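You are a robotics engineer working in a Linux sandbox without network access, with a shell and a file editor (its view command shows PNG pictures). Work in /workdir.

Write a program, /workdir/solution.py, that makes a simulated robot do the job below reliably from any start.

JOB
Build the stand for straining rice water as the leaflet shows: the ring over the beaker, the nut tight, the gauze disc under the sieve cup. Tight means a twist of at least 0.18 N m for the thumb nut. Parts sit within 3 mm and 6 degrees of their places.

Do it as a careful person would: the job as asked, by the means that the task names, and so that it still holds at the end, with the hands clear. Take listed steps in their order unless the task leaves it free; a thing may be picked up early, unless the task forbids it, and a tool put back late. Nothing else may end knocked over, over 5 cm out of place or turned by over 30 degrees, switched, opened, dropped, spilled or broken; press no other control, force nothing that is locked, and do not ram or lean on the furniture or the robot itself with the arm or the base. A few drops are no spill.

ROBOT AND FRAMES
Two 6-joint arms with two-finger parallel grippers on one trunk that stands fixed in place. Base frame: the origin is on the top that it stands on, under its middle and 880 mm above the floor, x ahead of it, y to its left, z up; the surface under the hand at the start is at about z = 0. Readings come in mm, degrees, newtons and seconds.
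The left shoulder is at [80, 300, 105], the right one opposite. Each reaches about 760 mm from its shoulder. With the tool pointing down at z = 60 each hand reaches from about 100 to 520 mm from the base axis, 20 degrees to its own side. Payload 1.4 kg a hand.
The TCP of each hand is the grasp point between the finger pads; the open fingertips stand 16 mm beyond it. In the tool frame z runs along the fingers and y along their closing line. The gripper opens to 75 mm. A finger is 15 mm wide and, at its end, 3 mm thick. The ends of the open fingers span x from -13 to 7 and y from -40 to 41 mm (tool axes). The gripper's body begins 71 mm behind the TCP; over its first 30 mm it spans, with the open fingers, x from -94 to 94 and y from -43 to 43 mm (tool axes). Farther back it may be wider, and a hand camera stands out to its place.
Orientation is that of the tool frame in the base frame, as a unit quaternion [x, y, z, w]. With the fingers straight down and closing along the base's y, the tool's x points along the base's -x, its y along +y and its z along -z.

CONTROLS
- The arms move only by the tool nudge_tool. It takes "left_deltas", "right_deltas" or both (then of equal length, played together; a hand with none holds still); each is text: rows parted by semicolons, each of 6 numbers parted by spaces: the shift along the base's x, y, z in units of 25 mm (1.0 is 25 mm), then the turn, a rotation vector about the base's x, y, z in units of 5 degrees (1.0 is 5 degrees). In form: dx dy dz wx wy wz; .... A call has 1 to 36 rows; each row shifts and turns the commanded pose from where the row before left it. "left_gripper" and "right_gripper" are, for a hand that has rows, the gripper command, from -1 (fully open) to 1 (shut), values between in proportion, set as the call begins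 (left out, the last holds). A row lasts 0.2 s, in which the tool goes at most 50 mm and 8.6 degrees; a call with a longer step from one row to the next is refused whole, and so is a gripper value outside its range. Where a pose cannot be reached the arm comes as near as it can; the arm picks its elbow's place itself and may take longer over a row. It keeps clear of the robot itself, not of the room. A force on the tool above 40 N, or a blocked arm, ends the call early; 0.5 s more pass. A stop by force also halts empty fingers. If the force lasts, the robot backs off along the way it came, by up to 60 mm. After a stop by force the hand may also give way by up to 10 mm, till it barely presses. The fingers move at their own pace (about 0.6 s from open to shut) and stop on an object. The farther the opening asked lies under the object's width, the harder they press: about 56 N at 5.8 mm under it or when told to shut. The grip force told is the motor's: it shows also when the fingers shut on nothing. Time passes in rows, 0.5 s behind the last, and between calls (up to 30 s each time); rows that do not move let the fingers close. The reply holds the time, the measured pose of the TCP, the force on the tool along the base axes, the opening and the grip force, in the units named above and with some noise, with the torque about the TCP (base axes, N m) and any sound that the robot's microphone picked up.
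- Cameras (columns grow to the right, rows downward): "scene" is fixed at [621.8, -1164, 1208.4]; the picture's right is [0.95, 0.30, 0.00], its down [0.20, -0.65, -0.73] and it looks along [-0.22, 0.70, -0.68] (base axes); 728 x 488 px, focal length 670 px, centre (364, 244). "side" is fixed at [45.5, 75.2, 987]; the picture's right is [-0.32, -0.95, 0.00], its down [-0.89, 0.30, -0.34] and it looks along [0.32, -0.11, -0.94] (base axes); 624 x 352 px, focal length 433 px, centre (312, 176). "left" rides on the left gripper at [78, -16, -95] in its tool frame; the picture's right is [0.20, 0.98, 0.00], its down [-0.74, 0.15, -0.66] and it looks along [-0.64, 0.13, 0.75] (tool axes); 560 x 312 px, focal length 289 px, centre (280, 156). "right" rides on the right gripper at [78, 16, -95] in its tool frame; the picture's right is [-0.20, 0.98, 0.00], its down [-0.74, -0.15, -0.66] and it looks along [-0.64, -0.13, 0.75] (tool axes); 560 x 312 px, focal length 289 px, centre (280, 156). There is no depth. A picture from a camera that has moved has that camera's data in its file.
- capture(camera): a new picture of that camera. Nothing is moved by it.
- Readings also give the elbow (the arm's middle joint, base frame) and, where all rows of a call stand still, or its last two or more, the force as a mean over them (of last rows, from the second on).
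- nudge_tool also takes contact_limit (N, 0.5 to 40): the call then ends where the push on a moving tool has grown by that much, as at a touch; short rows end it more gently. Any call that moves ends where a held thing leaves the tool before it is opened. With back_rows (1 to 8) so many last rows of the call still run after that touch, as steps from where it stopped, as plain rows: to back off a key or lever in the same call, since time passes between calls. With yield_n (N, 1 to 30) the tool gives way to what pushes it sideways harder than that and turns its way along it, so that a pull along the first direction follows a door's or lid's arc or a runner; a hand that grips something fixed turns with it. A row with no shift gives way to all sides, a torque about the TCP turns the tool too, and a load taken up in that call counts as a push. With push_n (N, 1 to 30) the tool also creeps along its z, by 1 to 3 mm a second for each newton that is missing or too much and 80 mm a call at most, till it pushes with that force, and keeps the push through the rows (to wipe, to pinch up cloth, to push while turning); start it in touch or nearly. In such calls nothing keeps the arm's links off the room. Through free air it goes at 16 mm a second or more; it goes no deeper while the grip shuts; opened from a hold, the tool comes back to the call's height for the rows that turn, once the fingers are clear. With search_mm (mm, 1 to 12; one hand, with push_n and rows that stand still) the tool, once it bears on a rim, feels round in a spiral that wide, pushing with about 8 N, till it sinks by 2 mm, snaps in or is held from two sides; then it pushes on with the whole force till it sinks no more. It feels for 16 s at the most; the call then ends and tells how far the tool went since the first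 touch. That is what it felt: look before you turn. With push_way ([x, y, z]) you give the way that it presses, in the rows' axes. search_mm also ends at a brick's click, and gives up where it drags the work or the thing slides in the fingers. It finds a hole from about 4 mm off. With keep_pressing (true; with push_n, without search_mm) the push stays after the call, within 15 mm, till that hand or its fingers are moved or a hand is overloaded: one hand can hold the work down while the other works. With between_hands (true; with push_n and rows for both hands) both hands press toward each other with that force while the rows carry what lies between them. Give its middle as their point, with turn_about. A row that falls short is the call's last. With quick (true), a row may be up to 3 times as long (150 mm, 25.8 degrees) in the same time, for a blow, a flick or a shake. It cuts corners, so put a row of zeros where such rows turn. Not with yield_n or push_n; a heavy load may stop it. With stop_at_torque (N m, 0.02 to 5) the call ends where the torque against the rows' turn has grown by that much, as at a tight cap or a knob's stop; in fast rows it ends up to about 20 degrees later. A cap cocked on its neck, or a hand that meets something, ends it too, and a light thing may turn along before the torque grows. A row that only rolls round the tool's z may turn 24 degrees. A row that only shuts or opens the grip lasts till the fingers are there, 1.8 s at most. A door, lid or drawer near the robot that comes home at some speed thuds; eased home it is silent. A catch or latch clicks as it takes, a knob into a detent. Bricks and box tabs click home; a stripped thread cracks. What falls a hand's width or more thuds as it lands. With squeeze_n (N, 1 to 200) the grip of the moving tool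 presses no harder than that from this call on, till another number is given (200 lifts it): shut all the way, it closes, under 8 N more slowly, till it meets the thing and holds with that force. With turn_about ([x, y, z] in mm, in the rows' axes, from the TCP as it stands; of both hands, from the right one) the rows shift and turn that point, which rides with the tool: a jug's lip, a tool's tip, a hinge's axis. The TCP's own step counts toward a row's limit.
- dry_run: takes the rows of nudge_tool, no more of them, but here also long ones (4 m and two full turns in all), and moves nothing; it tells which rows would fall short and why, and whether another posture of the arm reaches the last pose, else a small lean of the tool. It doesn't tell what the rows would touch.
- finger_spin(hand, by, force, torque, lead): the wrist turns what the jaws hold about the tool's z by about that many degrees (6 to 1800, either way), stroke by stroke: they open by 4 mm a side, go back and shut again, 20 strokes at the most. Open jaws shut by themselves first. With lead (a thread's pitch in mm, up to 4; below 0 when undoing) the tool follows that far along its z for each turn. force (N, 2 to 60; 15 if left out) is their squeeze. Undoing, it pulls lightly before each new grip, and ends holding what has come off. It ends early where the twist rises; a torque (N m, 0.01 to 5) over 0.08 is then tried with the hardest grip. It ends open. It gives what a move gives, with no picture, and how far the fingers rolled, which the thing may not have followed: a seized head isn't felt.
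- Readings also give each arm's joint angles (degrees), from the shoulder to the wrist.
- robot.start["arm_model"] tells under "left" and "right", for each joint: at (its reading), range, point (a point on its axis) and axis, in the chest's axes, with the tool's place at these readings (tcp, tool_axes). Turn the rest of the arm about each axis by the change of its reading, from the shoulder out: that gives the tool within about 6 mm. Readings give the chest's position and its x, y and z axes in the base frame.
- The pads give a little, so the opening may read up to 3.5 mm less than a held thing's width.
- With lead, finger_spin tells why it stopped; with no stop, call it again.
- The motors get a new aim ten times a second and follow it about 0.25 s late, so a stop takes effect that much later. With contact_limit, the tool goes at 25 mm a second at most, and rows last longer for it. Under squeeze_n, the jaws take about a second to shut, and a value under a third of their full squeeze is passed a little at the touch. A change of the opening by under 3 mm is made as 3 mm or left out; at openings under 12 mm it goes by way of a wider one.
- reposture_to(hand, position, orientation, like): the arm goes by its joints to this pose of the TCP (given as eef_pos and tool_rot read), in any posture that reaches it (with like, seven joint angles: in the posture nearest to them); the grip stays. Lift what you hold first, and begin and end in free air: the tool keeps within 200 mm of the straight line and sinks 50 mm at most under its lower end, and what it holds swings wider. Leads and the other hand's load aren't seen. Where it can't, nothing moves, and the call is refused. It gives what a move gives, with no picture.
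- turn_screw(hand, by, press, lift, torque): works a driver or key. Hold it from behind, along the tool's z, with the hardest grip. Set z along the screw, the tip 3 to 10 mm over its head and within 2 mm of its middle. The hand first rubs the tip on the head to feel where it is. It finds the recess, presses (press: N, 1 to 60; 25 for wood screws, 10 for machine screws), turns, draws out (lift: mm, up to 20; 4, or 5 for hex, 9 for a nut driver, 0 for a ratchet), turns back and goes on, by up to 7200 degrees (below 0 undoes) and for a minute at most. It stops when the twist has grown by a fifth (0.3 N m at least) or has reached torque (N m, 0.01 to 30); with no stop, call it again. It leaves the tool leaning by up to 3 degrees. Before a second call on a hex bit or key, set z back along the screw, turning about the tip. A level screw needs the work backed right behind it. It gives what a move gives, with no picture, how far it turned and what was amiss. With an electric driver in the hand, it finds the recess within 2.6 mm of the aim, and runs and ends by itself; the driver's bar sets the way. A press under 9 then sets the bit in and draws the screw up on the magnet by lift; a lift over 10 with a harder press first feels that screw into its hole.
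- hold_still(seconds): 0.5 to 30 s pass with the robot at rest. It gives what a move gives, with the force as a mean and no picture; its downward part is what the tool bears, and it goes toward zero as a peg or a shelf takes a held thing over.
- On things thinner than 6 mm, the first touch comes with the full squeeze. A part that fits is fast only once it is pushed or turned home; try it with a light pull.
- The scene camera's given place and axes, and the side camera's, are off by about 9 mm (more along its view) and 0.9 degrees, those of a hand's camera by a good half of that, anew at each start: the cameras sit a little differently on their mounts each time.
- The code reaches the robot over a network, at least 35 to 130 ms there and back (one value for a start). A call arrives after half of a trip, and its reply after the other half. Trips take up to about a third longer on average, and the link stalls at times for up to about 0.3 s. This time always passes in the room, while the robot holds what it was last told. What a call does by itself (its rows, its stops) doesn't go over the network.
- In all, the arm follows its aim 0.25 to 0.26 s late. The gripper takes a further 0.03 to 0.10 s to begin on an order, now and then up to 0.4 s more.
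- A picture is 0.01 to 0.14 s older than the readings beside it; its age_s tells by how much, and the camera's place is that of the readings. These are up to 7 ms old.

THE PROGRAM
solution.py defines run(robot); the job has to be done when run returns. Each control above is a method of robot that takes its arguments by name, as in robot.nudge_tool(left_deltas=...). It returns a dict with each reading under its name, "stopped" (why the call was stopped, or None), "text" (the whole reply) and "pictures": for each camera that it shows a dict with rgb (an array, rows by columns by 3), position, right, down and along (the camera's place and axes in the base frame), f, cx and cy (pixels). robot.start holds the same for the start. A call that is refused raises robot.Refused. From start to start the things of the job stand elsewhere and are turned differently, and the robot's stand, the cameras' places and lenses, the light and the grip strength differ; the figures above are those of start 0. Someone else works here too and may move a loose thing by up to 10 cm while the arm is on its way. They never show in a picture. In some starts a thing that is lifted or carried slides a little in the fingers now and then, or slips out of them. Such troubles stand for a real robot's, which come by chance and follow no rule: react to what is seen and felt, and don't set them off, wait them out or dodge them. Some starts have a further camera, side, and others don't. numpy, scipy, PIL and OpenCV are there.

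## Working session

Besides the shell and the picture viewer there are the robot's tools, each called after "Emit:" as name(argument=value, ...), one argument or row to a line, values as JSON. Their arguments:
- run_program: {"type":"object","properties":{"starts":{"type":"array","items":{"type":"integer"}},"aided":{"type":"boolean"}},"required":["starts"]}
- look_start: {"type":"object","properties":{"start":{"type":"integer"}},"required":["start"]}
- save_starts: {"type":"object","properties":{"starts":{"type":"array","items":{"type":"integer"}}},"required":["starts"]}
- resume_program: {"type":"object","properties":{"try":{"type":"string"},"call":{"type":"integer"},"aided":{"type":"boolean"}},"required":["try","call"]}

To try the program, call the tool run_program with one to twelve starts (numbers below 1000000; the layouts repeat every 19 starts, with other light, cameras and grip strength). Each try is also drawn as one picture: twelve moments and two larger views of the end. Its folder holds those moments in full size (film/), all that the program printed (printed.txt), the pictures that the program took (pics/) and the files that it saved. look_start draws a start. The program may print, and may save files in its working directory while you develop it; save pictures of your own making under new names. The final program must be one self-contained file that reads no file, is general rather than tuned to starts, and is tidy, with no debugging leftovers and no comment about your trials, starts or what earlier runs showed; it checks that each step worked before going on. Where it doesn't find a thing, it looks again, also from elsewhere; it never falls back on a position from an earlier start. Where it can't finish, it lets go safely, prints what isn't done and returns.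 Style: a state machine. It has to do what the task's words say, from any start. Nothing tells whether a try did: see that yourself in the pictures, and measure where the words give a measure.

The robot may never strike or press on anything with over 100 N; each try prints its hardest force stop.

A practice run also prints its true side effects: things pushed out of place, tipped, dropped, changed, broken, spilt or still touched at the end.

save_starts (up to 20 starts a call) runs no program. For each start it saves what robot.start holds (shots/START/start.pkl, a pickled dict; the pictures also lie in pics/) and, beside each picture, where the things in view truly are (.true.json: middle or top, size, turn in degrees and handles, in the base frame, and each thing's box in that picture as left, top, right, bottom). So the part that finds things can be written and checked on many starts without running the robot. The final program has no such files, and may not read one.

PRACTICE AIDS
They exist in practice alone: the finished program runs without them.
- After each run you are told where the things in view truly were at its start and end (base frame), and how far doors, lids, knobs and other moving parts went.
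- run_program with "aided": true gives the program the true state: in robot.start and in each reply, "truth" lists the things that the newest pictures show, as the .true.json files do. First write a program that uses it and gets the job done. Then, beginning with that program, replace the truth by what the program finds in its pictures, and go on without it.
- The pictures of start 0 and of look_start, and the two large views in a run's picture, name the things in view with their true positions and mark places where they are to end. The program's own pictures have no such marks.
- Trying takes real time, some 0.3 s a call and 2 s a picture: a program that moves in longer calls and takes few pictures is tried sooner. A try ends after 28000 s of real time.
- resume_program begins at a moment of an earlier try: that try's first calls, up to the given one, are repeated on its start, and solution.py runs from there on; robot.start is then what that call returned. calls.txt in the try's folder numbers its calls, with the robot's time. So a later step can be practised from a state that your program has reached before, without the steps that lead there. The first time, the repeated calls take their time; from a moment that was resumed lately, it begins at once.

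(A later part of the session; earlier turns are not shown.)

```bash
cd /workdir && cat src/70_job*
```

```text
# --------------------------------------------------------------------------------------------------------- job

SNUG, TIGHT = .18, .42      # N m as the motors tell it, which is up to 0.15 more than the nut gets
NUT_GRIP = PARTS['nut'].grips[0]
NUT_HOLD = NUT_GRIP.hold(0, 45)
ALLOWED = (3, 3, 6, 6)      # faults of a part on its place
LIMITS = (4, 2.5, 5, 4)     # faults at which it is put anew; no guide leaves it 3 mm of play sideways
TALLEST = 90                # how high a loose part may stand
PATIENCE = 10               # setbacks with one part before it is given up


def within(*tolerances):
    """Weights for a miss of a pose: mm along the three axes, then degrees about them."""
    return np.diag(1 / np.array(tolerances, float))


class Job:
    """The state machine. Each state is a method that returns the next state, or None at the end."""

    def __init__(self, robot):
        self.robot = robot
        self.arms = {hand: Arm(hand, robot.start) for hand in HANDS}
        self.belief = Belief(self.arms, robot.start)
        self.eyes = Eyes(robot, self.arms, self.belief)
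        self.planner = Planner(self.arms, self.belief, self.eyes)
        self.mover = Mover(robot, self.arms, self.belief, self.planner)
        self.todo, self.plan, self.cameras = list(PARTS), None, HANDS
        self.name = self.todo[0]        # the part in turn
        self.setbacks, self.failed_holds, self.eyepoints, self.nut_heights = 0, [], [], []
        self.layout = {}        # where the loose parts lay when the plan was made
        self.fumbles = 0        # setbacks with the present hold
        self.free_level = 0     # the height at which the held part is clear of where it lay

    def run(self, state):
        while state:
            try:
                state = state()
            except Exception as trouble:    # a refused call or a failed computation is a setback like any other
                print(f'{self.name}: {trouble}')
                self.setbacks += 1
                last_resort = self.report if state == self.abandon else self.abandon
                state = self.recover if self.setbacks <= PATIENCE + 2 else last_resort

    # ------------------------------------------------------------------------------------------------ helpers

    def seat(self, name):
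        """Where a part belongs, on the thing under it as that stands or is going to stand."""
        part = PARTS[name]
        seat = (self.seat if part.base in self.todo else self.belief.pose)(part.base) @ pose(part.seat)
        square = part.base in FIXTURES or len(PARTS[part.base].headings) > 0
        return seat @ yawed(wrap(heading(seat), 90) * square - heading(seat))

    def ahead(self, name):
        """The places of the parts that are still to be put on before this one."""
        return {other: self.seat(other) for other in self.todo[:self.todo.index(name)]}

    def shut_in(self, name):
        """Whether a part would be hard to get at once those before it are in place."""
        if name not in self.todo[1:] or name not in self.belief or PARTS[name].base in self.todo:
            return False
        now = self.planner.taking(name)[1].min()
        with self.belief.supposing(self.ahead(name)):
            return self.planner.taking(name)[1].min() > now + 2

    def candidates(self, name):
        """Yields the loose parts that lie over this one, then itself, then those that keep the hands from it."""
        belief = self.belief
        others = [other for other in self.todo if other != name and other in belief]
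        lifted = place(raised(belief.pose(name), np.c_[8:30:3]), PARTS[name].mesh.samples).reshape(-1, 3)
        for other in others:
            if any((solid.distance(place(inverse(belief.pose(other)), lifted)) <= 0).sum() > 8
                   for solid in PARTS[other].bulk):
                yield other
        yield name
        for other in [] if self.planner.at_hand(name) else others:
            with belief.supposing({other: pose(-FAR * Z)}):
                blocking = self.planner.at_hand(name)
            if blocking:
                yield other

    def disturbed(self):
        """Whether a part that lay free when the plan was made has gone or shifted since."""
        return any(name not in self.belief or (norm(gap(T, self.belief.pose(name)).reshape(2, 3)) > (6, 8)).any()
                   for name, T in self.layout.items())

    def make_plan(self, held=None, aside=False):
        name, belief = self.name, self.belief
        self.layout = {other: belief.pose(other) for other in self.todo
                       if other in belief and other not in belief.holders}
        self.plan = self.planner.plan(name, self.seat(name), held, self.failed_holds, self.ahead(name), aside)

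    def faults(self, name):
        """By how much a part is off its place: sideways and in height in mm, in lean and in turn in degrees."""
        T = inverse(self.seat(name)) @ self.belief.pose(name)
        turned = min((abs(wrap(heading(T) - way)) for way in PARTS[name].headings), default=0)
        return np.array([norm(place(T, PARTS[name].mesh.centre[2] * Z)[:2]), abs(T[2, 3]), tilt(T), turned])

    def goal(self):
        return self.seat(self.name) @ yawed(self.plan.spin) if self.plan.stop is None else self.plan.stop

    def misfit(self):
        """The step from the present part's goal to where it is."""
        return gap(self.goal(), self.belief.pose(self.name))

    def tool_for(self, T):
        return T @ inverse(self.belief.values[self.name])

    def key(self):
        """The point of the held part that meets its guide first, in the tool's frame."""
        return place(self.belief.values[self.name], PARTS[self.name].key * Z)

    def park(self, *hands):
        """Draws hands back to their sides; one that finds no way is tried again after the other."""
        for hand in hands * 2:
            joints = self.planner.resting(hand)
            if abs(joints - self.belief.joints(hand)).max() > 5:
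                self.mover.visit(hand, [joints])

    def unsettle(self, spread):
        """Allows for small shifts of what has been built so far, and for the post's play in its socket."""
        built = [name for name in PARTS if name not in self.todo]
        for name in built:
            self.belief.widen(name, spread * np.array([1, 1, .6, 1, 1, 1.5]) * (.4 if name == 'post' else 1))
        self.belief.sway([name for name in built if name != 'beaker'], place(self.seat('post'), 20 * Z), spread)

    def gripping(self):
        width = self.plan.grip.width
        return max(width - 5, .5) < self.arms[self.plan.hand].width < width + 5

    def over_place(self):
        """Whether the part in turn is on or over its place."""
        T = inverse(self.seat(self.name)) @ self.belief.pose(self.name)
        return norm(T[:2, 3]) < 12 and T[2, 3] > -6 and tilt(T) < 25

    def underside(self):
        return place(self.belief.pose(self.name), PARTS[self.name].mesh.corners)[:, 2].min()

    def watch(self):
        """Makes sure that the part is still in the hand, and finds how it lies there."""
        self.unsettle(.15)
        if not self.gripping():
            raise Setback('no longer in the hand')
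        if self.eyes.look(self.cameras, self.name) is False and self.fumbles <= 2:
            raise Setback('not seen in the hand')
        if len(PARTS[self.name].headings) == 4:     # the pads turn a square part square to themselves
            held = self.belief.values[self.name]
            self.belief.values[self.name] = held @ yawed(wrap(bearing(inverse(held)), 90))

    def missing(self):
        return [name for name in PARTS if name not in self.belief]

    def views(self, targets, count):
        """Moves the cameras to one view of the target points after another, and yields the hand for each."""
        for hand in (HANDS if targets[:, 1].mean() > 0 else HANDS[::-1]) * count:
            with self.planner.keeping_above(TALLEST if self.missing() else 0):
                self.park(OTHER[hand])
                postures = self.planner.viewpoints(hand, targets, (190, 240, 290), [self.name], tried=self.eyepoints)
                arrived = self.mover.visit(hand, postures)
            if arrived:
                self.eyepoints.append(origin(self.belief.camera(hand)[0]))
                yield hand

    def sighted(self):
        """The cameras that see the part in turn, if need be from elsewhere."""
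        name = self.name
        if self.eyes.look(self.cameras, name):
            return self.cameras
        targets = place(self.belief.pose(name), PARTS[name].mesh.samples[:24])
        return next(([hand] for hand in self.views(targets, 2) if self.eyes.look([hand], name)), [])

    def pictures(self, targets):
        """Pictures of the target points from two sides."""
        kept = []
        for hand in itertools.islice(self.views(targets, 2), 2):
            self.eyes.look([hand])
            kept.append(self.eyes.keep(hand))
        return kept

    def examine(self, kept, leaning):
        """Finds the part in turn anew, in kept pictures and from two more sides."""
        name, T = self.name, self.belief.pose(self.name)
        self.belief.forget(name)
        kept = kept + self.pictures(place(T, PARTS[name].mesh.samples[:24]))
        askew = [moved(T, np.r_[0, 0, 0, lean]) for lean in circle(18, 0, 6) if leaning]
        self.eyes.search(kept, name, origin(T), [T, *askew], leaning=leaning)

    # ------------------------------------------------------------------------------------------------- states

    def survey(self):
        """Looks at the board from both sides, and finds it and the parts."""
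        found, stations = [], ((235, 215, 36, 12), (200, 230, 40, 20), (260, 260, 55, 15), (240, 150, 25, 15))
        for attempt, (x, y, yaw, pitch) in enumerate(stations):
            lost = [hand for hand in HANDS if hand not in found]
            for hand in lost:
                self.mover.command(hand, pose((x, y * SIDE[hand], 175), aim(-yaw * SIDE[hand], pitch)))
            for hand in lost:
                self.eyes.capture(hand)
                if not attempt:
                    self.eyes.find_fingers(hand)
            for hand in lost + lost[:-1]:
                if hand not in found and self.eyes.find_board(hand, 60 if found else 192):
                    found.append(hand)
        if not found:
            print('the parts board is not found')
            return self.report
        for name in PARTS:
            self.eyes.search(found, name)
        if not self.missing() and origin(self.belief.pose('nut'))[0] > 130:     # too far off to tell how it lies
            self.name = 'nut'
            self.examine([self.eyes.keep(hand) for hand in found], False)
        return self.seek if self.missing() else self.choose

    def choose(self):
        """Decides how the part in turn is taken and put."""
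        name = self.name = 'nut' if self.shut_in('nut') else self.todo[0]
        self.setbacks += .25
        if self.setbacks > PATIENCE:
            return self.withdraw
        if name not in self.belief or self.eyes.strayed and self.missing():
            return self.seek
        if PARTS[name].threaded and self.nut_heights and self.over_place():
            return self.face_nut
        if self.over_place() and (self.faults(name) < LIMITS).all() and not PARTS[name].threaded:
            return self.advance
        for self.name in self.candidates(name):
            with contextlib.suppress(NoWay):
                self.make_plan()
                return self.approach
        self.name = name
        self.belief.forget(name)
        raise Setback('no way to grip and place it')

    def seek(self):
        """Looks for the missing parts at one spot after another, for a lost one first where it was last."""
        name, seat, self.eyes.strayed = self.name, self.seat(self.name), False
        lost = name not in self.belief and name in self.belief.last_places
        spots = [(-110, 140), (40, 160), (-110, -140), (100, -100), (-220, 110), (-220, -100), (-40, 0), (110, 60)]
        spots = [np.r_[spot, 20] for spot in spots] + [origin(seat) + PARTS[name].entry * Z]
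        last = self.belief.last_places.get(name if lost else self.missing()[0])
        if last is not None:
            spots.sort(key=lambda spot: norm(spot[:2] - last[:2]))
            spots.insert(int(norm(last[:2] - origin(seat)[:2]) < 40), np.r_[last[:2], 20])
        for spot in spots:
            kept = self.pictures(circle(60, 0, 12) + spot)
            hints = [seat, *seat @ PARTS[name].mishaps()] if norm(spot - origin(seat)) < 60 else [seat]
            for part in self.missing() if kept else ():
                if part != name or not lost:
                    self.eyes.search(kept, part)
                elif self.eyes.search(kept, name, spot, hints, leaning=True):
                    self.examine(kept, True)
            if not self.missing():
                return self.choose
        if name in self.belief:
            return self.choose
        self.setbacks += PATIENCE // 2
        raise Setback('not found')

    def approach(self):
        """Brings the open hand before the part in two steps, and makes sure at each that the part still lies there."""
        name, hand, belief, mover = self.name, self.plan.hand, self.belief, self.mover
        self.park(OTHER[hand])
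        hold = belief.pose(name) @ self.plan.hold
        if norm(gap(belief.pose(hand), hold)[:3]) > 140:
            postures, margins = self.planner.solve(hand, backed(hold, np.c_[[120, 100, 80]]))
            if mover.visit(hand, postures[margins > 3]) and self.eyes.look([hand], name) is False:
                belief.forget(name)
        if not self.disturbed():
            mover.reach(hand, backed(belief.pose(name) @ self.plan.hold, 40))
            if self.eyes.look([hand], name) is False:
                belief.forget(name)
            else:
                self.eyes.doubt([hand], name)
        return self.choose if self.disturbed() else self.grasp

    def grasp(self):
        name, plan, belief, mover = self.name, self.plan, self.belief, self.mover
        hand = plan.hand
        mover.jaws(hand, plan.grip.opening)
        for height, weights in ((16, within(2.5, 2.5, 4, 2.5, 2.5, 2.5)), (0, within(1.3, 1.3, 2, 2, 2, 2))):
            goal = backed(belief.pose(name) @ plan.hold, height)
            mover.line(hand, goal)
            mover.trim(hand, goal, (0, 0, 10), weights, 6)
            if height and self.eyes.look([hand], name) is False:
                belief.forget(name)
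            if height and self.disturbed():
                raise Setback('not where it was thought to be')
        mover.jaws(hand, 0, PARTS[name].squeeze)
        belief.attach(name, hand, plan.grip.aside)
        self.fumbles, self.free_level = 0, self.underside() + PARTS[name].draw
        if not self.gripping():
            raise Setback('missed')
        return self.lift

    def lift(self):
        name, hand = self.name, self.plan.hand
        offset = origin(self.belief.pose(name)) - origin(self.seat(name))
        guided = norm(offset[:2]) < 40 and offset[2] > -6
        rise = (origin(self.seat(name))[2] + PARTS[name].stages[0] if guided else self.free_level) - self.underside()
        if rise > 4:
            self.mover.line(hand, raised(self.belief.pose(hand), rise), free=False)
        self.cameras = [hand]
        self.watch()
        return self.carry

    def carry(self):
        """Brings the part over its place, and the other hand's camera to where it sees that from the side."""
        name, hand, part = self.name, self.plan.hand, PARTS[self.name]
        held = replace(self.plan, hold=inverse(self.belief.values[name]))
        self.make_plan(held, self.setbacks > PATIENCE or self.fumbles > 2)
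        self.park(OTHER[hand])
        goal = self.goal()
        if self.plan.stop is not None:
            self.mover.reach(hand, self.tool_for(raised(goal, 30)), 16)
            return self.set_down
        self.mover.reach(hand, self.tool_for(raised(goal, part.stages[0])), 16)
        mouth = place(goal, (part.entry + part.key) * Z)
        targets = mouth + np.vstack([circle(min(part.mesh.radius, 30), z, 8) for z in (-12, 0, 12, 24)])
        if name == 'cup':
            targets = np.vstack([targets, place(raised(goal, part.stages[-1]), CUP_HANDLE[1])])
        sight = mouth - origin(self.belief.camera(hand)[0])
        pressing = self.planner.solve(hand, self.tool_for(raised(goal, -12)))[0]
        postures = self.planner.viewpoints(OTHER[hand], targets, (190, 230, 280, 340), (name, part.base), sight,
                                           self.eyepoints, [pressing])
        if self.mover.visit(OTHER[hand], postures):
            self.cameras = [OTHER[hand], hand]
            self.eyepoints.append(origin(self.belief.camera(OTHER[hand])[0]))
        return self.align

    def set_down(self):
        """Stands the part on the board, to take it again in a better way."""
        hand, mover = self.plan.hand, self.mover
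        self.watch()
        if self.disturbed():
            raise Setback('the other parts have moved')
        goal = self.tool_for(raised(self.goal(), 8))
        mover.line(hand, goal, 4)
        mover.trim(hand, goal, self.key(), within(6, 6, 4, 1.5, 1.5, 4))
        mover.dip(hand, self.key(), self.misfit()[2] + 3, 1)
        return self.release

    def align(self):
        """Lowers the part stage by stage, and lines it up so that a dip takes it into its guide."""
        hand, part, mover = self.plan.hand, PARTS[self.name], self.mover
        stages = list(part.stages[1:])
        for _ in range(10):
            self.watch()
            if (norm(gap(self.plan.hold, inverse(self.belief.values[self.name])).reshape(2, 3)) > 7).any():
                raise Setback('slid in the fingers')
            key, arc = self.key(), mover.arc(hand, self.key())
            goal = self.tool_for(raised(self.goal(), stages[0]))
            goal = pose((arc + Z) * (part.entry - part.stages[-1])) @ goal
            weights = within(part.slack, part.slack, 3, 2, 2, 2.5)
            weights[:2, 2] = arc[:2] / part.slack
            miss = mover.miss(hand, goal, key)
            if len(stages) == 1 and abs(weights @ miss).max() < 1:
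                break
            if abs(miss[2]) > 8:
                mover.line(hand, raised(goal, 2), 4)
            if len(stages) > 1:
                stages.pop(0)
                mover.trim(hand, goal, key, within(2, 2, 4, 3, 3, 3), 3)
            else:
                mover.trim(hand, goal, key, np.diag([1.8, 1.8, 1.15, 1.4, 1.4, 1.3]) @ weights)
        return self.insert

    def insert(self):
        """Lowers the part into its guide and presses it home."""
        hand, part, mover = self.plan.hand, PARTS[self.name], self.mover
        key, goal = self.key(), self.tool_for(self.goal())

        def height():
            return -mover.miss(hand, goal, key)[2]
        mover.dip(hand, key, height() - part.entry + 4, part.push)
        if part.threaded:
            self.watch()
            if self.misfit()[2] > part.entry - 3.5:
                mover.feel_in(hand, 4)
                self.unsettle(.5)
                self.watch()
            if norm(self.misfit()[:2]) > 2.5 or self.misfit()[2] > part.entry - 3.5:
                raise Setback('not on the stud')
            return self.screw
        if height() > part.entry - 2:
            mover.press(hand, key, part.push, 2)
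        while 2.5 < height() < part.entry - 1:
            before = height()
            mover.line(hand, raised(goal, max(before - 14, -1)), 3, free=False)
            if before - height() < 2:
                break
        mover.press(hand, key, part.push)
        self.unsettle(.5)
        self.watch()
        before = np.inf
        for wiggle in (.3, .5, .5, .5, .5):
            if not 2 < self.misfit()[2] < before - .7:
                break
            before = self.misfit()[2] if wiggle > .3 else np.inf
            mover.press(hand, self.key(), part.push * 1.5, part.push * wiggle)
            self.watch()
        if self.misfit()[2] > part.entry / 2:
            raise Setback('does not go in')
        return self.release if part.base in ('foot', 'post') else self.centre

    def centre(self):
        """Uses the play of a part in its guide to bring it over the beaker, as the stand leans a little."""
        hand = self.plan.hand
        way = (origin(self.seat('beaker')) - origin(self.goal())) * [1, 1, 0]
        shift = unit(way) * min(norm(way) + 1, PARTS[self.name].play) - self.misfit()[:3] * [1, 1, 0] + Z / 2
        self.mover.trim(hand, pose(shift) @ self.belief.pose(hand), self.key(), within(.6, .6, 1, 1.5, 1.5, 1.5), 3)
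        return self.release

    def screw(self):
        """Starts the nut on its thread with the grip that carried it."""
        name, hand, belief = self.name, self.plan.hand, self.belief
        self.park(OTHER[hand])
        self.nut_heights = [self.misfit()[2]]
        belief.detach(name)
        turns = self.planner.sweep(name, hand, NUT_GRIP, pose(-origin(belief.pose(name))) @ belief.pose(hand))
        self.spin(min(turns, default=-15), 2)
        self.let_go()
        return self.face_nut

    def face_nut(self):
        """Brings the hand that can turn the nut farthest before it."""
        name, planner = self.name, self.planner
        hand = max(HANDS, key=lambda hand: len(planner.sweep(name, hand, NUT_GRIP, NUT_HOLD)))
        self.plan, self.cameras = Plan(hand, NUT_GRIP, NUT_HOLD), [hand]
        self.park(OTHER[hand])
        start, end = self.nut_start()
        midway = yawed((bearing(start) + end) / 2, origin(self.belief.pose(name))) @ NUT_HOLD
        postures, margins = planner.solve(hand, backed(midway, np.c_[[35, 25, 15, 6]]))
        if not self.mover.visit(hand, postures[margins > 3]):
            raise Setback('no way to it')
        self.eyes.look([hand], name)
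        return self.stroke

    def spin(self, angle, force):
        """Turns the gripped nut briskly; tells whether it went freely."""
        hand, centre = self.plan.hand, origin(self.belief.pose(self.name))
        try:
            self.mover.swing(hand, centre, angle, free=False, force=force, stop_at_torque=.15)
        except Resistance:
            return False
        return self.arms[hand].wrench[5] < SNUG

    def nut_start(self):
        """The tool pose from which the hand can turn the nut farthest, and the bearing at which that turn ends."""
        turns = self.planner.sweep(self.name, self.plan.hand, NUT_GRIP, NUT_HOLD)
        if len(turns) < 5:
            raise Setback('no room to turn it')
        return yawed(turns[-1], origin(self.belief.pose(self.name))) @ NUT_HOLD, turns[0]

    def regrip(self, squeeze):
        """Lets go of the nut and takes it again as far back as the hand can; gives the turn that it has before it."""
        name, hand, belief, mover = self.name, self.plan.hand, self.belief, self.mover
        (start, end), centre = self.nut_start(), origin(belief.pose(name))
        mover.jaws(hand, self.plan.grip.opening)
        mover.swing(hand, centre, bearing(start) - bearing(belief.pose(hand)), raised(start, 2), 12)
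        belief.reset(name, raised(self.seat(name), self.misfit()[2]), [.4, .4, .7, 1, 1, 0])
        if not self.eyes.look([hand], name) or norm(self.misfit()[:2]) > 4:
            belief.forget(name)
            raise Setback('not seen on the stud')
        self.nut_heights.append(self.misfit()[2])
        if len(self.nut_heights) > 10 and self.nut_heights[-11] - self.nut_heights[-1] < 1:
            raise Setback('does not run down the thread')
        start = pose(origin(belief.pose(name)) - centre) @ start
        mover.trim(hand, start, (0, 0, 10), within(1.3, 1.3, 1.7, 3, 3, 4), 6)
        mover.jaws(hand, 0, squeeze)
        if not self.gripping():
            raise Setback('missed on the stud')
        return end - bearing(belief.pose(hand))

    def stroke(self):
        """Runs the nut down by one sweep of the hand."""
        return self.stroke if self.spin(self.regrip(PARTS[self.name].squeeze), 1) else self.tighten

    def tighten(self):
        """Turns the nut on in short steps with a hard grip, till the twist shows that it is tight."""
        hand, arm = self.plan.hand, self.arms[self.plan.hand]
        for _ in range(int(-self.regrip(56) / 7)):
            self.mover.swing(hand, origin(self.belief.pose(self.name)), -7, pace=3, free=False)
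            if arm.wrench[5] > TIGHT:
                return self.release
        return self.tighten if arm.wrench[5] > SNUG else self.stroke

    def let_go(self):
        """Opens the fingers and draws the hand back."""
        hand, mover = self.plan.hand, self.mover
        if self.name in self.belief.holders:
            self.belief.detach(self.name)
        mover.jaws(hand, self.plan.grip.opening)
        mover.line(hand, backed(self.belief.pose(hand), 35), free=False)
        mover.jaws(hand, WIDEST)

    def release(self):
        self.let_go()
        return self.check if self.setbacks <= PATIENCE else self.withdraw

    def check(self):
        """Sees whether the part has stayed where it was put."""
        name = self.name
        self.unsettle(.5)
        cameras = self.sighted()
        if not cameras:
            self.belief.forget(name)
            raise Setback('not seen where it was put')
        if self.misfit()[2] > 2:
            self.eyes.adopt(cameras, name, [(T, [1, 1, 1, 2, 2, 3], 1) for T in (self.belief.pose(name), self.goal())])
        if self.plan.stop is not None:
            return self.choose
        if name == 'cup' and self.eyes.handle_areas(cameras, [0]) < 250:
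            for hand in self.views(place(self.belief.pose(name), CUP_HANDLE[1]), 1):
                self.eyes.look([hand], name)
        if (self.faults(name) > LIMITS).any():
            raise Setback('does not sit right')
        return self.advance

    def advance(self):
        """Goes on to the next part."""
        self.eyes.loose.discard(self.name)
        self.todo.remove(self.name)
        self.setbacks, self.failed_holds, self.eyepoints, self.plan = 0, [], [], None
        self.park(*HANDS)
        return self.choose if self.todo else self.review

    def recover(self):
        """After a setback, goes on with the part if it is still held, and else frees the hand and looks for it anew."""
        name = self.name
        if name in self.belief.holders:
            if self.gripping():
                self.fumbles += 1
                return self.lift
            self.belief.forget(name)
        if self.plan:
            self.failed_holds.append(self.plan.hold)
            if self.arms[self.plan.hand].width < WIDEST - 5:
                self.let_go()
        if name not in self.todo or self.setbacks > PATIENCE:
            return self.withdraw
        return self.choose if name in self.belief else self.seek

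    def review(self):
        """Looks the finished stand over with the hands off it; what has shifted counts as not done."""
        self.unsettle(.7)
        for hand in self.views(place(self.belief.pose('post'), grid((-40, 40), (-140, 20), (0, 100, 200))), 1):
            self.eyes.look([hand])
        self.todo = [name for name in PARTS if (self.faults(name) > ALLOWED).any()]
        return self.withdraw

    def withdraw(self):
        self.park(*HANDS)
        return self.report

    def abandon(self):
        """The last resort: lowers a hand that holds something till it touches, lets go and lifts the hands."""
        for hand in HANDS:
            deltas, gripper = hand + '_deltas', hand + '_gripper'
            if hand in self.belief.holders.values():
                self.robot.nudge_tool(**{deltas: '; '.join(['0 0 -.3 0 0 0'] * 36)}, contact_limit=8)
            self.robot.nudge_tool(**{deltas: '0 0 0 0 0 0', gripper: -1})
            self.robot.nudge_tool(**{deltas: '; '.join(['0 0 .5 0 0 0'] * 6)})
        return self.report

    def report(self):
        print('Not done: ' + ', '.join(self.todo) if self.todo else 'The stand is built.')


def run(robot):
    job = Job(robot)
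    job.run(job.survey)
```

```bash
cd /workdir && cat src/20_things.py | sed -n 1,260p
```

```text
# ------------------------------------------------------------------------------------------------------ things

BOARD_HALF, BOARD_TOP, BOARD_COLOUR = (150, 210), 12, np.array([.87, 1, 1.11])
UPRIGHT, ON_SIDE, INVERTED = turn([0, 0, 0]), turn([0, 90, 0]), turn([0, 180, 0])
BEARINGS = np.arange(0, 360, 15)


@dataclass(eq=False)
class Grip:
    """A family of ways to hold a part, in the part's frame."""
    point: tuple            # between the pads; turns with the bearing about the part's axis
    bite: float             # how far the fingertips reach beyond that point
    width: float
    opening: float
    bearings: object
    pitches: object
    cost: float = 0
    roll: float = 0         # about the fingers; without it they close at right angles to the part's axis
    aside: float = 0        # how far the open hand stands off the middle, so that one finger sweeps the part in

    def hold(self, yaw, pitch):
        return (pose(place(yawed(yaw), self.point), aim(yaw, pitch)) @ yawed(self.roll)
                @ pose((.5, self.aside, self.bite - FINGERTIP)))


@dataclass
class Thing:
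    mesh: Mesh
    colour: str
    bulk: list              # solids for collision checks
    home: object = None     # where the board holds it
    lines: object = None    # printed lines (starts, ends) by which a clear thing is seen

    def facing(self, eye, outward=-1):
        """Which of the printed lines are seen squarely enough to show, and face the eye by at least so much."""
        sights = unit(eye - self.lines[0])
        return (abs(sights[:, 2]) < .85) & ((sights * unit(self.lines[0] * [1, 1, 0])).sum(1) >= outward)


@dataclass
class Part(Thing):
    base: str = ''          # the thing that it is put on
    seat: tuple = ()        # its place on that thing
    headings: object = ()   # the ways that it may be turned there; none for a round part
    key: float = 0          # the level of the part that meets the guide of its place
    entry: float = 0        # height over its place at which it does so
    stages: tuple = ()      # heights over its place at which it is lined up; it comes in at the first
    draw: float = 25        # how far it is lifted straight from where it lies
    slack: float = 1        # sideways error that its guide takes up with ease
    play: float = 3.2       # how far it can be pushed sideways on its place, with the stand's give
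    push: float = 5         # N
    squeeze: float = 30     # N
    threaded: bool = False
    showing: float = .55    # least share of it that shows its colour where it truly lies
    grips: tuple = ()
    rests: tuple = (UPRIGHT,)       # its axes in each way that it can lie on a flat top
    upsets: tuple = ()      # further axes round which it may be found after a fall
    tippings: tuple = ()    # further axes in which it may be let go, to turn it over by steps

    def grounded(self, lies):
        """The poses with these axes in which the part touches the ground, with its middle over the origin."""
        T = pose(R=lies)
        T[:, :2, 3] = -place(T, self.mesh.centre[2] * Z)[:, :2]
        T[:, 2, 3] = -place(T, self.mesh.corners)[..., 2].min(1)
        return T

    def lies(self, rest):
        """The poses of a rest at all bearings that make a difference."""
        yaws = BEARINGS if len(self.headings) or abs(rest[2, 2]) < .99 else [0]
        return self.grounded(turn(np.outer(yaws, Z)) @ rest)

    def settled(self, T):
        """The poses into which the part falls when it is let go on the board."""
        changes = tilt(pose(R=self.rests + self.upsets)) - tilt(T)[:, None]
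        changes = np.take_along_axis(changes, np.argmin(abs(changes), 1)[:, None], 1)
        spots = place(T, self.mesh.centre[2] * Z)
        spots[:, 2] = place(T, self.mesh.corners)[..., 2].min(1)
        return pose(spots) @ self.grounded(turn(unit(np.cross(Z, T[:, :3, 2])) * changes) @ axes(T))

    def rolled(self, T):
        """The same pose of a part that is alike all round, turned about its axis as in its rest on the side."""
        if tilt(T) < 30 or len(self.headings) == 1:
            return T
        angle = np.arctan2(-T[2, 1], -T[2, 0]) / RAD
        return T @ yawed(angle - wrap(angle, 90) * (len(self.headings) == 4))

    def turned(self, T, turns):
        """Poses in which the part is turned about its middle."""
        return T @ pose(self.mesh.centre[2] * Z, turn(turns)) @ pose(-self.mesh.centre[2] * Z)

    def lookalikes(self, T):
        """Trials of poses that may be taken for this one: reversed or farther along, and for a small part any turn."""
        if self.mesh.radius < 20:
            turns = [circle(lean, 0, round(14 * np.sin(lean * RAD))) for lean in range(25, 156, 26)]
            return [(other, [3, 3, 3, 8, 8, 8], 1) for other in self.turned(T, np.vstack([0 * Z, 180 * Y, *turns]))]
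        return [(self.turned(T, 180 * axis) @ pose(shift * self.mesh.centre[2] * Z), [3, 3, 3, 4, 4, 4], favour)
                for axis, favour in ((0 * Z, 1), (X, .9), (Y, .9)) for shift in (0, -.4, -.2, .2, .4)]

    def mishaps(self):
        """Poses in which a part that falls on its place may be caught there: askew in its guide, or on top of that."""
        leans = np.vstack([circle(lean, 0, count) for lean, count in ((15, 6), (33, 10), (51, 14), (69, 18))])
        perches = np.vstack([circle(11, self.entry, 6), circle(22, self.entry, 12)])
        return np.concatenate([self.grounded(turn(leans)), pose(perches)])

    def leanings(self, rest, count=300):
        """Poses spread evenly over all the ways in which the part may lean from a rest."""
        size, way, yaw = (np.outer(np.arange(count) + .5, [.8192, .6710, .5497]) % 1).T
        leans = np.c_[np.cos(2 * np.pi * way), np.sin(2 * np.pi * way), 0 * way] * 50 * size[:, None]
        return self.grounded(turn(np.outer(360 * yaw, Z)) @ turn(leans) @ rest)


def hoops(*rings):
    starts = [circle(radius, z, 48) for radius, z in rings]
    return np.array([np.vstack(starts), np.vstack([np.roll(ring, -1, 0) for ring in starts])])


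FIXTURES = {
    'board': Thing(Mesh(box(-150, 150, -210, 210, 0, 12)), 'slate', [Block((-150, -210, 0), (150, 210, 12))], pose()),
    'foot': Thing(
        Mesh(slab((-45, 45, -75, 75, 0), (-45, 45, -75, 75, 12.6), (-43.6, 43.6, -73.6, 73.6, 14)),
             lathe([(19, 14), (18, 14), (18, 56), (13.4, 56), (11.4, 53), (11.4, 14)], (0, 46), 4),
             lathe([(34, 14), (33, 14), (33, 22), (28.75, 22), (26.75, 19), (26.75, 14), (26, 14)], (0, -28))),
        'crimson', [Block((-45, -75, 0), (45, 75, 14)), Block((-18, 28, 0), (18, 64, 56)), rod(33, 0, 22, (0, -28))],
        pose((20, 0, 12))),
    'holder': Thing(Mesh(lathe([(20, 0), (20, 22), (12, 22), (12, 0)], sides=4)), 'wood',
                    [Block((-20, -20, 0), (20, 20, 22))], pose((118, 40, 12))),
    'tripod': Thing(Mesh(lathe([(31, 47), (39, 47), (39, 58), (31, 58), (31, 47)])), 'wood',
                    [rod(40, 0, 58)], pose((105, 155, 12))),
    'peg': Thing(Mesh(lathe([(0, 0), (2.5, 0), (2.5, 7), (0, 7)], sides=12)), 'wood', [rod(4, 0, 7)],
                 pose((118, -45, 12))),
    'bars': Thing(Mesh(box(-11, 11, 38, 46, 0, 8), box(-37, 37, -42, -34, 0, 8)), 'wood',
                  [Block((-11, 38, 0), (11, 46, 8)), Block((-37, -42, 0), (37, -34, 8))], pose((-100, 0, 12))),
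}

# Room kept free for what stands round the board: low things left and right, a shelf, and last the leaflet.
LEAFLET = 176       # its foot stands no nearer than this
SURROUNDINGS = [
    (Block((-230, -520, 0), (200, -300, 95)), pose()),
    (Block((-50, -520, 0), (200, -226, 95)), pose()),
    (Block((-190, 208, 0), (0, 440, 24)), pose()),
    (Block((-150, 390, 215), (300, 700, 700)), pose()),
    (Block((0, -500, 0), (200, 500, 320)), pose((LEAFLET, 0, 0), turn(28 * Y))),
]

CUP_BODY = Mesh(lathe([(0, 0), (37, 0), (42, 12), (42, 34), (0, 34)], sides=24))
CUP_HANDLE = loft([[(85.5, 5.4, z), (76, 10.5, z), (40, 10.5, z), (40, -10.5, z), (76, -10.5, z), (85.5, -5.4, z)]
                   for z in (25.5, 30.8)])

PARTS = {
    'post': Part(
        Mesh(lathe([(0, 0), (11, 0), (11, 127), (6.75, 127), (6.75, 144), (5.5, 146), (0, 146)], sides=4),
             lathe([(2.8, 146), (2.8, 158), (0, 158)], sides=16)),
        'brown', [Block((-11, -11, 0), (11, 11, 127)), rod(8, 127, 146), rod(3, 146, 158)], pose((118, 40, 12)),
        base='foot', seat=(0, 46, 14), headings=range(0, 360, 90), entry=42, stages=(66, 48),
        draw=40, slack=1, push=8, squeeze=45, showing=.3,
        grips=(Grip((0, 0, 100), 16, 22, 56, range(0, 360, 90), range(10, 70, 5)),
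               *(Grip((0, 0, z), 7, 22, 44, range(0, 360, 90), [*range(-140, -35, 10), *range(40, 145, 10)],
                      1 + abs(z - 75) / 60) for z in (20, 45, 70, 90, 112))),
        rests=(UPRIGHT, ON_SIDE)),
    'beaker': Part(
        Mesh(lathe([(0, 0), (25.7, 0), (28.5, 85), (27.3, 85), (24.5, 3), (0, 3)])), 'line', [rod(28.5, 0, 85)],
        lines=hoops((26.25, 16.25), (26.75, 32.25), (27.25, 48.25), (27.75, 64.25)),
        base='foot', seat=(0, -28, 14), entry=8, stages=(32, 14), draw=30, slack=1.2, push=3, squeeze=15, showing=.15,
        grips=(Grip((0, 0, 62), 13, 55, 75, BEARINGS, range(10, 95, 5)),
               Grip((0, 0, 50), 13, 54, 75, BEARINGS, [*range(-115, -40, 10), *range(95, 120, 10)], 1)),
        rests=(UPRIGHT, turn([0, 88.1, 0]))),
    'ring': Part(
        Mesh(lathe([(7, 0), (14, 0), (14, 20), (7, 20), (7, 0)], sides=4), box(-9, 9, -37.5, -13.5, 0, 10),
             lathe([(30.7, 0), (39, 0), (39, 10), (32.7, 10), (30.7, 8), (30.7, 0)], (0, -74))),
        'pale', [Block((-14, -14, 0), (14, 14, 20)), Block((-9, -40, 0), (9, 0, 10)),
                 Tube((30.7, 39), (0, 10), (0, -74))], pose((-100, 49.5, 20)),
        base='post', seat=(0, 0, 127), headings=(0,), entry=19, stages=(50, 38, 24),
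        draw=30, slack=.6, push=6, squeeze=50, showing=.25,
        grips=(Grip((0, 0, 17.5), 4, 28, 48, (0, 180), range(0, 60, 5)),
               Grip((0, 0, 11), 8, 28, 50, (90, 270), range(0, 60, 5)))),
    'nut': Part(
        Mesh(lathe([(3, 8), (3, 0), (9.7, 0), (9.7, 4), (13, 4), (13.8, 5), (13.8, 15), (13, 16), (3, 16), (3, 8)])),
        'gold', [rod(14, 0, 16)],
        base='post', seat=(0, 0, 147), entry=11, stages=(32, 16), slack=.5, push=3, squeeze=30, threaded=True,
        grips=(Grip((0, 0, 11), 5, 28, 48, BEARINGS, range(0, 95, 5)),
               Grip((0, 0, 10), 4, 28, 48, BEARINGS, [*range(-75, -40, 5), *range(105, 140, 5)], 1),
               Grip((0, 0, 8.5), 3, 28, 44, BEARINGS, [*range(140, 160, 5), *range(200, 230, 5)], 1),
               *(Grip((0, 0, 8), 3, 16, 36, BEARINGS, [90], 1.5, roll) for roll in (90, -90)),
               *(Grip((0, 0, 11), 4, 28, 36 + 2 * abs(aside), BEARINGS + 7, range(0, 50, 10), 3, 0, aside)
                 for aside in (0, 15, -15))),
        rests=(UPRIGHT, ON_SIDE, INVERTED), tippings=(turn(102 * Y),)),
    'cone': Part(
        Mesh(lathe([(0, 0), (5, 0), (6, 18), (30, 48), (30, 56), (38.8, 56), (38.8, 92), (37, 92), (37, 58.5),
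                    (31, 58.5), (29, 50), (0, 20)])),
        'green', [Tube((37, 38.8), (56, 92)), rod(38.8, 56, 58.5), rod(30, 36, 56), rod(14, 0, 36)],
        pose((105, 155, 14)),
        base='ring', seat=(0, -74, -46), key=48, entry=8, stages=(72, 30, 14),
        draw=70, slack=1.2, push=3, squeeze=25, showing=.3,
        grips=(*(Grip((0, side * 37.7, 84), 9, 2, 26, BEARINGS, range(10, 80, 5)) for side in (1, -1)),
               *(Grip((0, side * 37.7, 85), 7, 2, 20, BEARINGS, [*range(-70, 10, 10), 80, 90], 1) for side in (1, -1)),
               Grip((0, 0, 10), 6, 11, 40, BEARINGS, range(70, 290, 10), 1)),
        rests=(turn([0, 59, 0]), ON_SIDE, INVERTED), upsets=(UPRIGHT,)),
    'disc': Part(
        Mesh(lathe([(0, 0), (34.4, 0), (34.4, 4.7), (28.8, 4.7), (28.8, 1), (6, 1), (6, 18), (0, 18)])),
        'pale', [rod(34.4, 0, 4.5), rod(6, 0, 18)],
        base='cone', seat=(0, 0, 58.5), entry=33.5, stages=(54, 39), slack=1.2, play=1.6, push=1.5, squeeze=25,
        grips=(Grip((0, 0, 13.5), 5, 12, 30, BEARINGS, range(0, 50, 5)),
               Grip((0, 0, 13.5), 4, 12, 24, BEARINGS, [*range(-50, 0, 10), 55, 65, 75], 1),
               Grip((0, 0, 2.4), 3, 68.8, 75, BEARINGS, [*range(110, 160, 10), *range(210, 260, 10)], 2)),
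        upsets=(INVERTED,), tippings=(turn(55 * Y), turn(72 * Y))),
    'cup': Part(
        Mesh(lathe([(0, 0), (33, 0), (36, 4), (36, 12), (41.3, 12), (41.3, 34), (38.8, 34), (38.8, 14.25),
                    (31.5, 14.25), (31.5, 2), (0, 2)]),
             CUP_HANDLE),
        'yellow', [Tube((38.8, 41.3), (12, 34)), rod(38, 0, 14.3), Block((40, -10.5, 25), (85.5, 10.5, 31))],
        base='cone', seat=(0, 0, 80), headings=(-90,), entry=12, stages=(34, 17),
        slack=1, push=4, squeeze=35,
        grips=(*(Grip((0, side * 39.9, 27), 8, 2.5, 26, BEARINGS, range(0, 65, 5)) for side in (1, -1)),
               *(Grip((way * 62, 0, 27), 3, 21, 40, [90 - way * 90], range(100, 265, 5), 2) for way in (1, -1))),
        upsets=(INVERTED, ON_SIDE), tippings=(turn(-40 * Y), turn(-90 * Y), INVERTED)),
    'lid': Part(
        Mesh(lathe([(0, 0), (35, 0), (38, 3), (38, 7), (43, 7), (43, 10.7), (7.9, 12.7), (7.9, 31), (0, 31)])),
        'brown', [rod(43, 0, 12.7), rod(7.9, 0, 31)],
        base='cup', seat=(0, 0, 27), entry=7, stages=(28, 12), slack=1, push=4, squeeze=30,
        grips=(Grip((0, 0, 24), 8, 16, 40, BEARINGS, range(0, 65, 5)),
               Grip((0, 0, 25), 6, 16, 32, BEARINGS, [*range(-50, 0, 10), 70, 80], 1))),
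}
THINGS = {**FIXTURES, **PARTS}


def over_board(points, margin=0):
    return (abs(points[..., :2]) < np.add(BOARD_HALF, margin)).all(-1)


# ----------------------------------------------------------------------------------------------------- gripper

FINGERTIP = 16
# sections of a finger: z, least and greatest x, inner and outer y from the pad
FINGER = np.array([(-63, -93, 7, 4.3, 24.3), (-56, -90, 7, 3.8, 23), (-50, -65, 7.2, 3.4, 21.4),
                   (-12.7, -27, 7, 0, 6.4), (FINGERTIP, -5, 4.7, 0, 3.2)])
ROLL_AXIS = -43.5
PALM = Mesh(box(-92, 4, -44, 44, -86, -64), lathe([(0, -190), (30, -190), (30, -86), (0, -86)], (ROLL_AXIS, 0), 12))
# spheres (x, y, z, radius) round the gripper's body and the camera with its bracket
PALM_BALLS = np.vstack([grid(np.linspace(-86, -2, 7), np.linspace(-38, 38, 6), [-72], [10]),
                        grid((-80, -8), (-30, 0, 30), [-88], [16]), grid([ROLL_AXIS], [0], (-115, -145, -175), [42]),
                        [(10, 0, -120, 28), (45, 0, -115, 30), (84, 0, -104, 40)]])
SPARE = .2      # share of their radii that the spheres can do without at a pinch


@functools.lru_cache(None)
def finger_mesh(opening):
    half = opening / 2
    return Mesh(slab(*[(x0, x1, half + y0, half + y1, z) for z, x0, x1, y0, y1 in FINGER]),
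                slab(*[(x0, x1, -half - y1, -half - y0, z) for z, x0, x1, y0, y1 in FINGER]))


def finger_points(*openings):
    points = []
    for opening, z in itertools.product(openings, (-56, -47, -34, -22, -12, -3, 4, 10, FINGERTIP)):
        x0, x1, y0, y1 = (np.interp(z, FINGER[:, 0], FINGER[:, i]) for i in range(1, 5))
        points += [(x, side * (opening / 2 + y), z) for side in (1, -1)
                   for x, y in ((x0, y0), (x1, y0), (x0, y1), (x1, y1), ((x0 + x1) / 2, y1))]
    return np.array(points)
```

```bash
cd /workdir && cat build.py && cat dev/hook.py 2>/dev/null | head -120; ls dev
```

```text
"""build.py [final] [from=RUN:CALL[:STATE]] [extra.py ...]"""
import glob,sys,pickle,zlib,base64,numpy as np
src=''.join(open(f).read() for f in sorted(glob.glob('/workdir/src/*.py')))
if 'final' not in sys.argv:
    src+=open('/workdir/dev/hook.py').read()
    for a in sys.argv[1:]:
        if a.startswith('from='):
            run,call,*state=a[5:].split(':'); run=sorted((glob.glob('/workdir/runs/%s'%run) or glob.glob('/workdir/runs/*%s*'%run)))[-1]
            start,points,truth=pickle.load(open(run+'/points.pkl','rb')); start=dict(start)
            start['pictures']={h:dict(start['pictures'][h],rgb=0*start['pictures'][h]['rgb']) for h in('left','right')}
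            src+='\nRESUME=%r\n'%base64.b85encode(zlib.compress(pickle.dumps((start,points[int(call)],{k:v for k,v in truth.items() if 'board' in k}))))
            if state: src+='STATE=%r\n'%state[0]
            print('resume',run,call,points[int(call)][0])
        else: src+='\n'+open(a).read()
open('/workdir/solution.py','w').write(src); compile(src,'solution.py','exec'); print(len(src.splitlines()),'lines')


# ======================= development hook (not part of the final program)
import pickle, time, traceback, copy
np.set_printoptions(precision=1, suppress=True, linewidth=220)
LOG = open('log.txt', 'w')
TRUTH, SNAPS, JOB, RATES = {}, [], [], []
TNAME = {'post': 'square post', 'cone': 'filter cone', 'lid': 'sieve lid', 'nut': 'thumb nut', 'disc': 'gauze disc', 'ring': 'ring arm', 'cup': 'sieve cup', 'beaker': 'measuring beaker', 'foot': 'stand foot'}
class Recorder:
    def __init__(self, robot):
        self.robot, self.start, self.Refused, self.calls, self.shots = robot, robot.start, robot.Refused, [], 0
        self.calls.append(('start', {}, robot.start)); self.truth(robot.start)
    def truth(self, r):
        t = r.get('truth')
        if t:
            for x in (t['things'] if isinstance(t, dict) else t): TRUTH[x['name']] = dict(x, call=len(self.calls))
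    def __getattr__(self, name):
        def call(**kw):
            try: r = getattr(self.robot, name)(**kw)
            except self.Refused as e:
                self.calls.append((name, kw, str(e))); say('REFUSED', name, str(e)[:200]); raise
            slim = dict(r); slim['pictures'] = {k: {a: b for a, b in v.items() if a != 'rgb'} for k, v in (r.get('pictures') or {}).items()}
            self.shots += len(slim['pictures']); self.truth(r)
            self.calls.append((name, kw, slim))
            if r.get('stopped'): say('STOPPED', r['stopped'])
            for line in r.get('text', '').splitlines():
                if 'sound' in line or 'heard' in line: say('SOUND', line)
            return r
        return call
def say(*a):
    print('%3d' % (len(JOB[0].robot.calls) - 1), *a, file=LOG); LOG.flush()
def wrap_method(cls, name, after, before=None):
    if not hasattr(cls, name): return
    old = getattr(cls, name)
    def new(self, *a, **k):
        if before: before(self, *a, **k)
        n = len(JOB[0].robot.calls); out = old(self, *a, **k); after(self, out, len(JOB[0].robot.calls) - n, *a, **k); return out
    new.__name__ = name; setattr(cls, name, new)
def p6(T): return np.r_[origin(T), rotvec(axes(T))]
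POINTS = {}
def checkpoint(j):
    skip = ('robot', 'arms', 'belief', 'eyes', 'planner', 'mover', 'views', 'chain', 'plan', 'random')
    d = {k: {a: b for a, b in vars(o).items() if a not in skip} for k, o in dict(job=j, belief=j.belief, eyes=j.eyes, **j.arms).items()}
    d['belief']['covariance'] = d['belief']['covariance'].astype(np.float32)
    if j.plan: d['plan'] = dict(vars(j.plan), grip=next((n, i) for n in PARTS for i, g in enumerate(PARTS[n].grips) if g is j.plan.grip))
    return pickle.dumps(d)
def resume(j, data):
    d = pickle.loads(data); d['belief']['covariance'] = d['belief']['covariance'].astype(float)
    for k, o in dict(job=j, belief=j.belief, eyes=j.eyes, **j.arms).items(): vars(o).update(d[k])
    if 'plan' in d: n, i = d['plan']['grip']; j.plan = Plan(**dict(d['plan'], grip=PARTS[n].grips[i]))
    for h in HANDS: j.eyes.views[h] = View(j.robot.start['pictures'][h])
def state_hook(name):
    old = getattr(Job, name)
    def new(self):
        POINTS[len(self.robot.calls) - 1] = (name, checkpoint(self))
        say('==', name, [self.name], 't=%s' % next((c[2]['t'] for c in self.robot.calls[::-1] if isinstance(c[2], dict) and 't' in c[2]), 0))
        try: return old(self)
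        except Exception as e:
            if not isinstance(e, (Setback, self.robot.Refused)): print('BUG', traceback.format_exc()[-700:])
            raise
    new.__name__ = name; setattr(Job, name, new)
for _n in 'face_nut centre survey choose seek approach grasp lift carry align insert release check recover screw stroke tighten finish set_down review give_up advance withdraw abandon report'.split():
    if hasattr(Job, _n): state_hook(_n)
def versus(name):
    t, b = TRUTH.get(TNAME.get(name)), TRUTH.get('strainer parts board'); j = JOB[0]
    if not t or not b or name not in j.belief or t['call'] < len(j.robot.calls) - 3: return ''
    T = j.belief.pose(name); c = np.array(t['centre']) - np.array(b['centre']) * [1, 1, 0]
    return 'TRUE %s t%s y%s err %s t%.0f' % (c, t['tilt'], t['yaw'], place(T, THINGS[name].mesh.centre) - c, tilt(T))
def snap(self, hands, focus=None, *a, **k):
    j = JOB[0]; b = self.belief
    SNAPS.append(dict(call=len(j.robot.calls), shot=j.robot.shots, hands=list(hands), focus=focus, args=(a, k), saved=b.save(), holders=dict(b.holders), seen_at=dict(b.seen_at),
                      arms={h: {k: copy.copy(v) for k, v in vars(a).items() if k != 'chain'} for h, a in self.arms.items()},
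                      eyes={k: copy.copy(v) for k, v in vars(self).items() if k not in ('robot', 'arms', 'belief', 'views')}))
def after_look(self, out, n, hands, focus=None, *a, **k):
    j = JOB[0]; s = ''; SNAPS[-1]['after'] = self.belief.save(); SNAPS[-1]['truth'] = copy.deepcopy(TRUTH)
    if focus and focus in self.belief:
        if focus in self.belief.holders and j.plan and j.todo and focus == j.name:
            s = 'misfit %s slip %s' % (j.misfit(), gap(inverse(j.plan.hold), self.belief.values[focus]))
        else: s = 'at %s' % p6(self.belief.pose(focus))
    say('look', ''.join(h[0] for h in hands), focus, out, s, versus(focus), '|', ' '.join(RATES)); RATES.clear()
wrap_method(Eyes, 'look', after_look, snap)
def after_fit(self, out, n, hands, names, *a, **k): RATES.append('%s=%.2f' % (names[0][:4] if len(names) == 1 else 'fix', out))
wrap_method(Eyes, 'fit', after_fit)
def after_rate(self, out, n, hands, name, *a, **k): RATES[-1] += '(%.1f)' % out
wrap_method(Eyes, 'rate', after_rate)
def after_search(self, out, n, hands, name, *a, **k):
    say('search', name, out, p6(self.belief.pose(name)) if name in self.belief else '', versus(name), '|', ' '.join(RATES[-6:])); RATES.clear()
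wrap_method(Eyes, 'search', after_search)
def after_trim(self, out, n, hand, goal, key, tol, *a, **k):
    T = self.belief.pose(hand); say('trim', out, n, np.r_[place(T, key) - place(goal, key), gap(goal, T)[3:]])
wrap_method(Mover, 'trim', after_trim)
def after_line(self, out, n, hand, goal, *a, **k): say('line', hand[0], 'off', gap(goal, self.belief.pose(hand)), 'F', self.arms[hand].wrench[:3], 'w', self.arms[hand].width)
wrap_method(Mover, 'line', after_line)
def after_swing(self, out, n, hand, centre, angle, *a, **k):
    arm = self.arms[hand]
    with np.printoptions(precision=2): say('swing %.0f to %.1f' % (angle, bearing(self.belief.pose(hand))), 'tcp', place(self.belief.pose(hand), (0, 0, 11)) - centre, 'F', arm.wrench[:3].round(1), 'T', arm.wrench[3:], 'lag', arm.command - arm.reading, 'w', arm.width)
wrap_method(Mover, 'swing', after_swing)
def after_push(self, out, n, hand, *a, **k):
    j = JOB[0]; say('dip/press', a[1:], j.misfit() if j.name in self.belief else '')
wrap_method(Mover, 'dip', after_push); wrap_method(Mover, 'press', after_push)
def after_jaws(self, out, n, hand, *a, **k): say('jaws', hand[0], a, self.arms[hand].width)
wrap_method(Mover, 'jaws', after_jaws)
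def after_plan(self, p, n, name, seat, *a, **k):
    g = seat @ yawed(p.spin) if p.stop is None else p.stop
    say('plan', p.hand, 'pitch %.0f bearing %.0f > %.0f' % (tilt(p.hold @ pose(R=np.diag([-1, 1, -1.]))), bearing(self.belief.pose(name) @ p.hold), bearing(g @ p.hold)), '' if p.stop is None else 'STOP %s' % p6(p.stop))
wrap_method(Planner, 'plan', after_plan)
def after_route(self, out, n, hand, goal, *a, **k): say('route', hand[0], len(out), 'to', origin(self.tools(hand, goal)).round(), goal.round())
wrap_method(Planner, 'route', after_route)
def run(robot):
    rec = Recorder(robot); t0 = time.process_time(); state = None
    if 'RESUME' in globals():
        import base64, zlib
        rec.start, (state, data), TRUTH0 = pickle.loads(zlib.decompress(base64.b85decode(RESUME))); rec.calls[0] = ('start', {}, rec.start); TRUTH.update(TRUTH0)
    job = Job(rec); JOB[:] = [job]
    try:
        if state: resume(job, data); job.mover.read(robot.start) if 't' in robot.start else None
        if 'setup' in globals(): setup(job)
        job.run(getattr(job, globals().get('STATE', state)) if state else job.survey)
    except Exception:
        print(traceback.format_exc()[-1200:])
BA005.pkl
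T005.pkl
alias.py
base.py
beak.py
calls.py
cmds.py
cp.py
creep.py
crop.py
cupturn.py
d_early.py
d_late.py
dbg.py
drop.py
endb.py
fake.py
fin.py
fing.py
fing2.py
found
handle.py
handle2.py
handle3.py
hook.py
joints.py
kin.py
lags.py
lags2.py
lib.py
lost.py
lost2.py
lostall.sh
lostsave.py
lostv.py
meet.py
model0.py
mont.py
moved.py
near.py
nutwhy.py
plan1.py
plantest.py
replay.py
rt.py
rt2.py
rz.py
shares.py
short.py
show.py
slips.py
src_024
src_026
src_028
src_029
src_031
src_032
src_033
srch.py
sub.py
surv.py
survall.py
sv.py
sv2.py
sweeps.py
t1.py
t10.py
t11.py
t12.py
t2.py
t3.py
t4.py
t5.py
t6.py
t68.py
t7.py
t8.py
t9.py
tface.py
tr.py
unc.py
vis0.py
why.py
x_tight.py
zoomat.py
```

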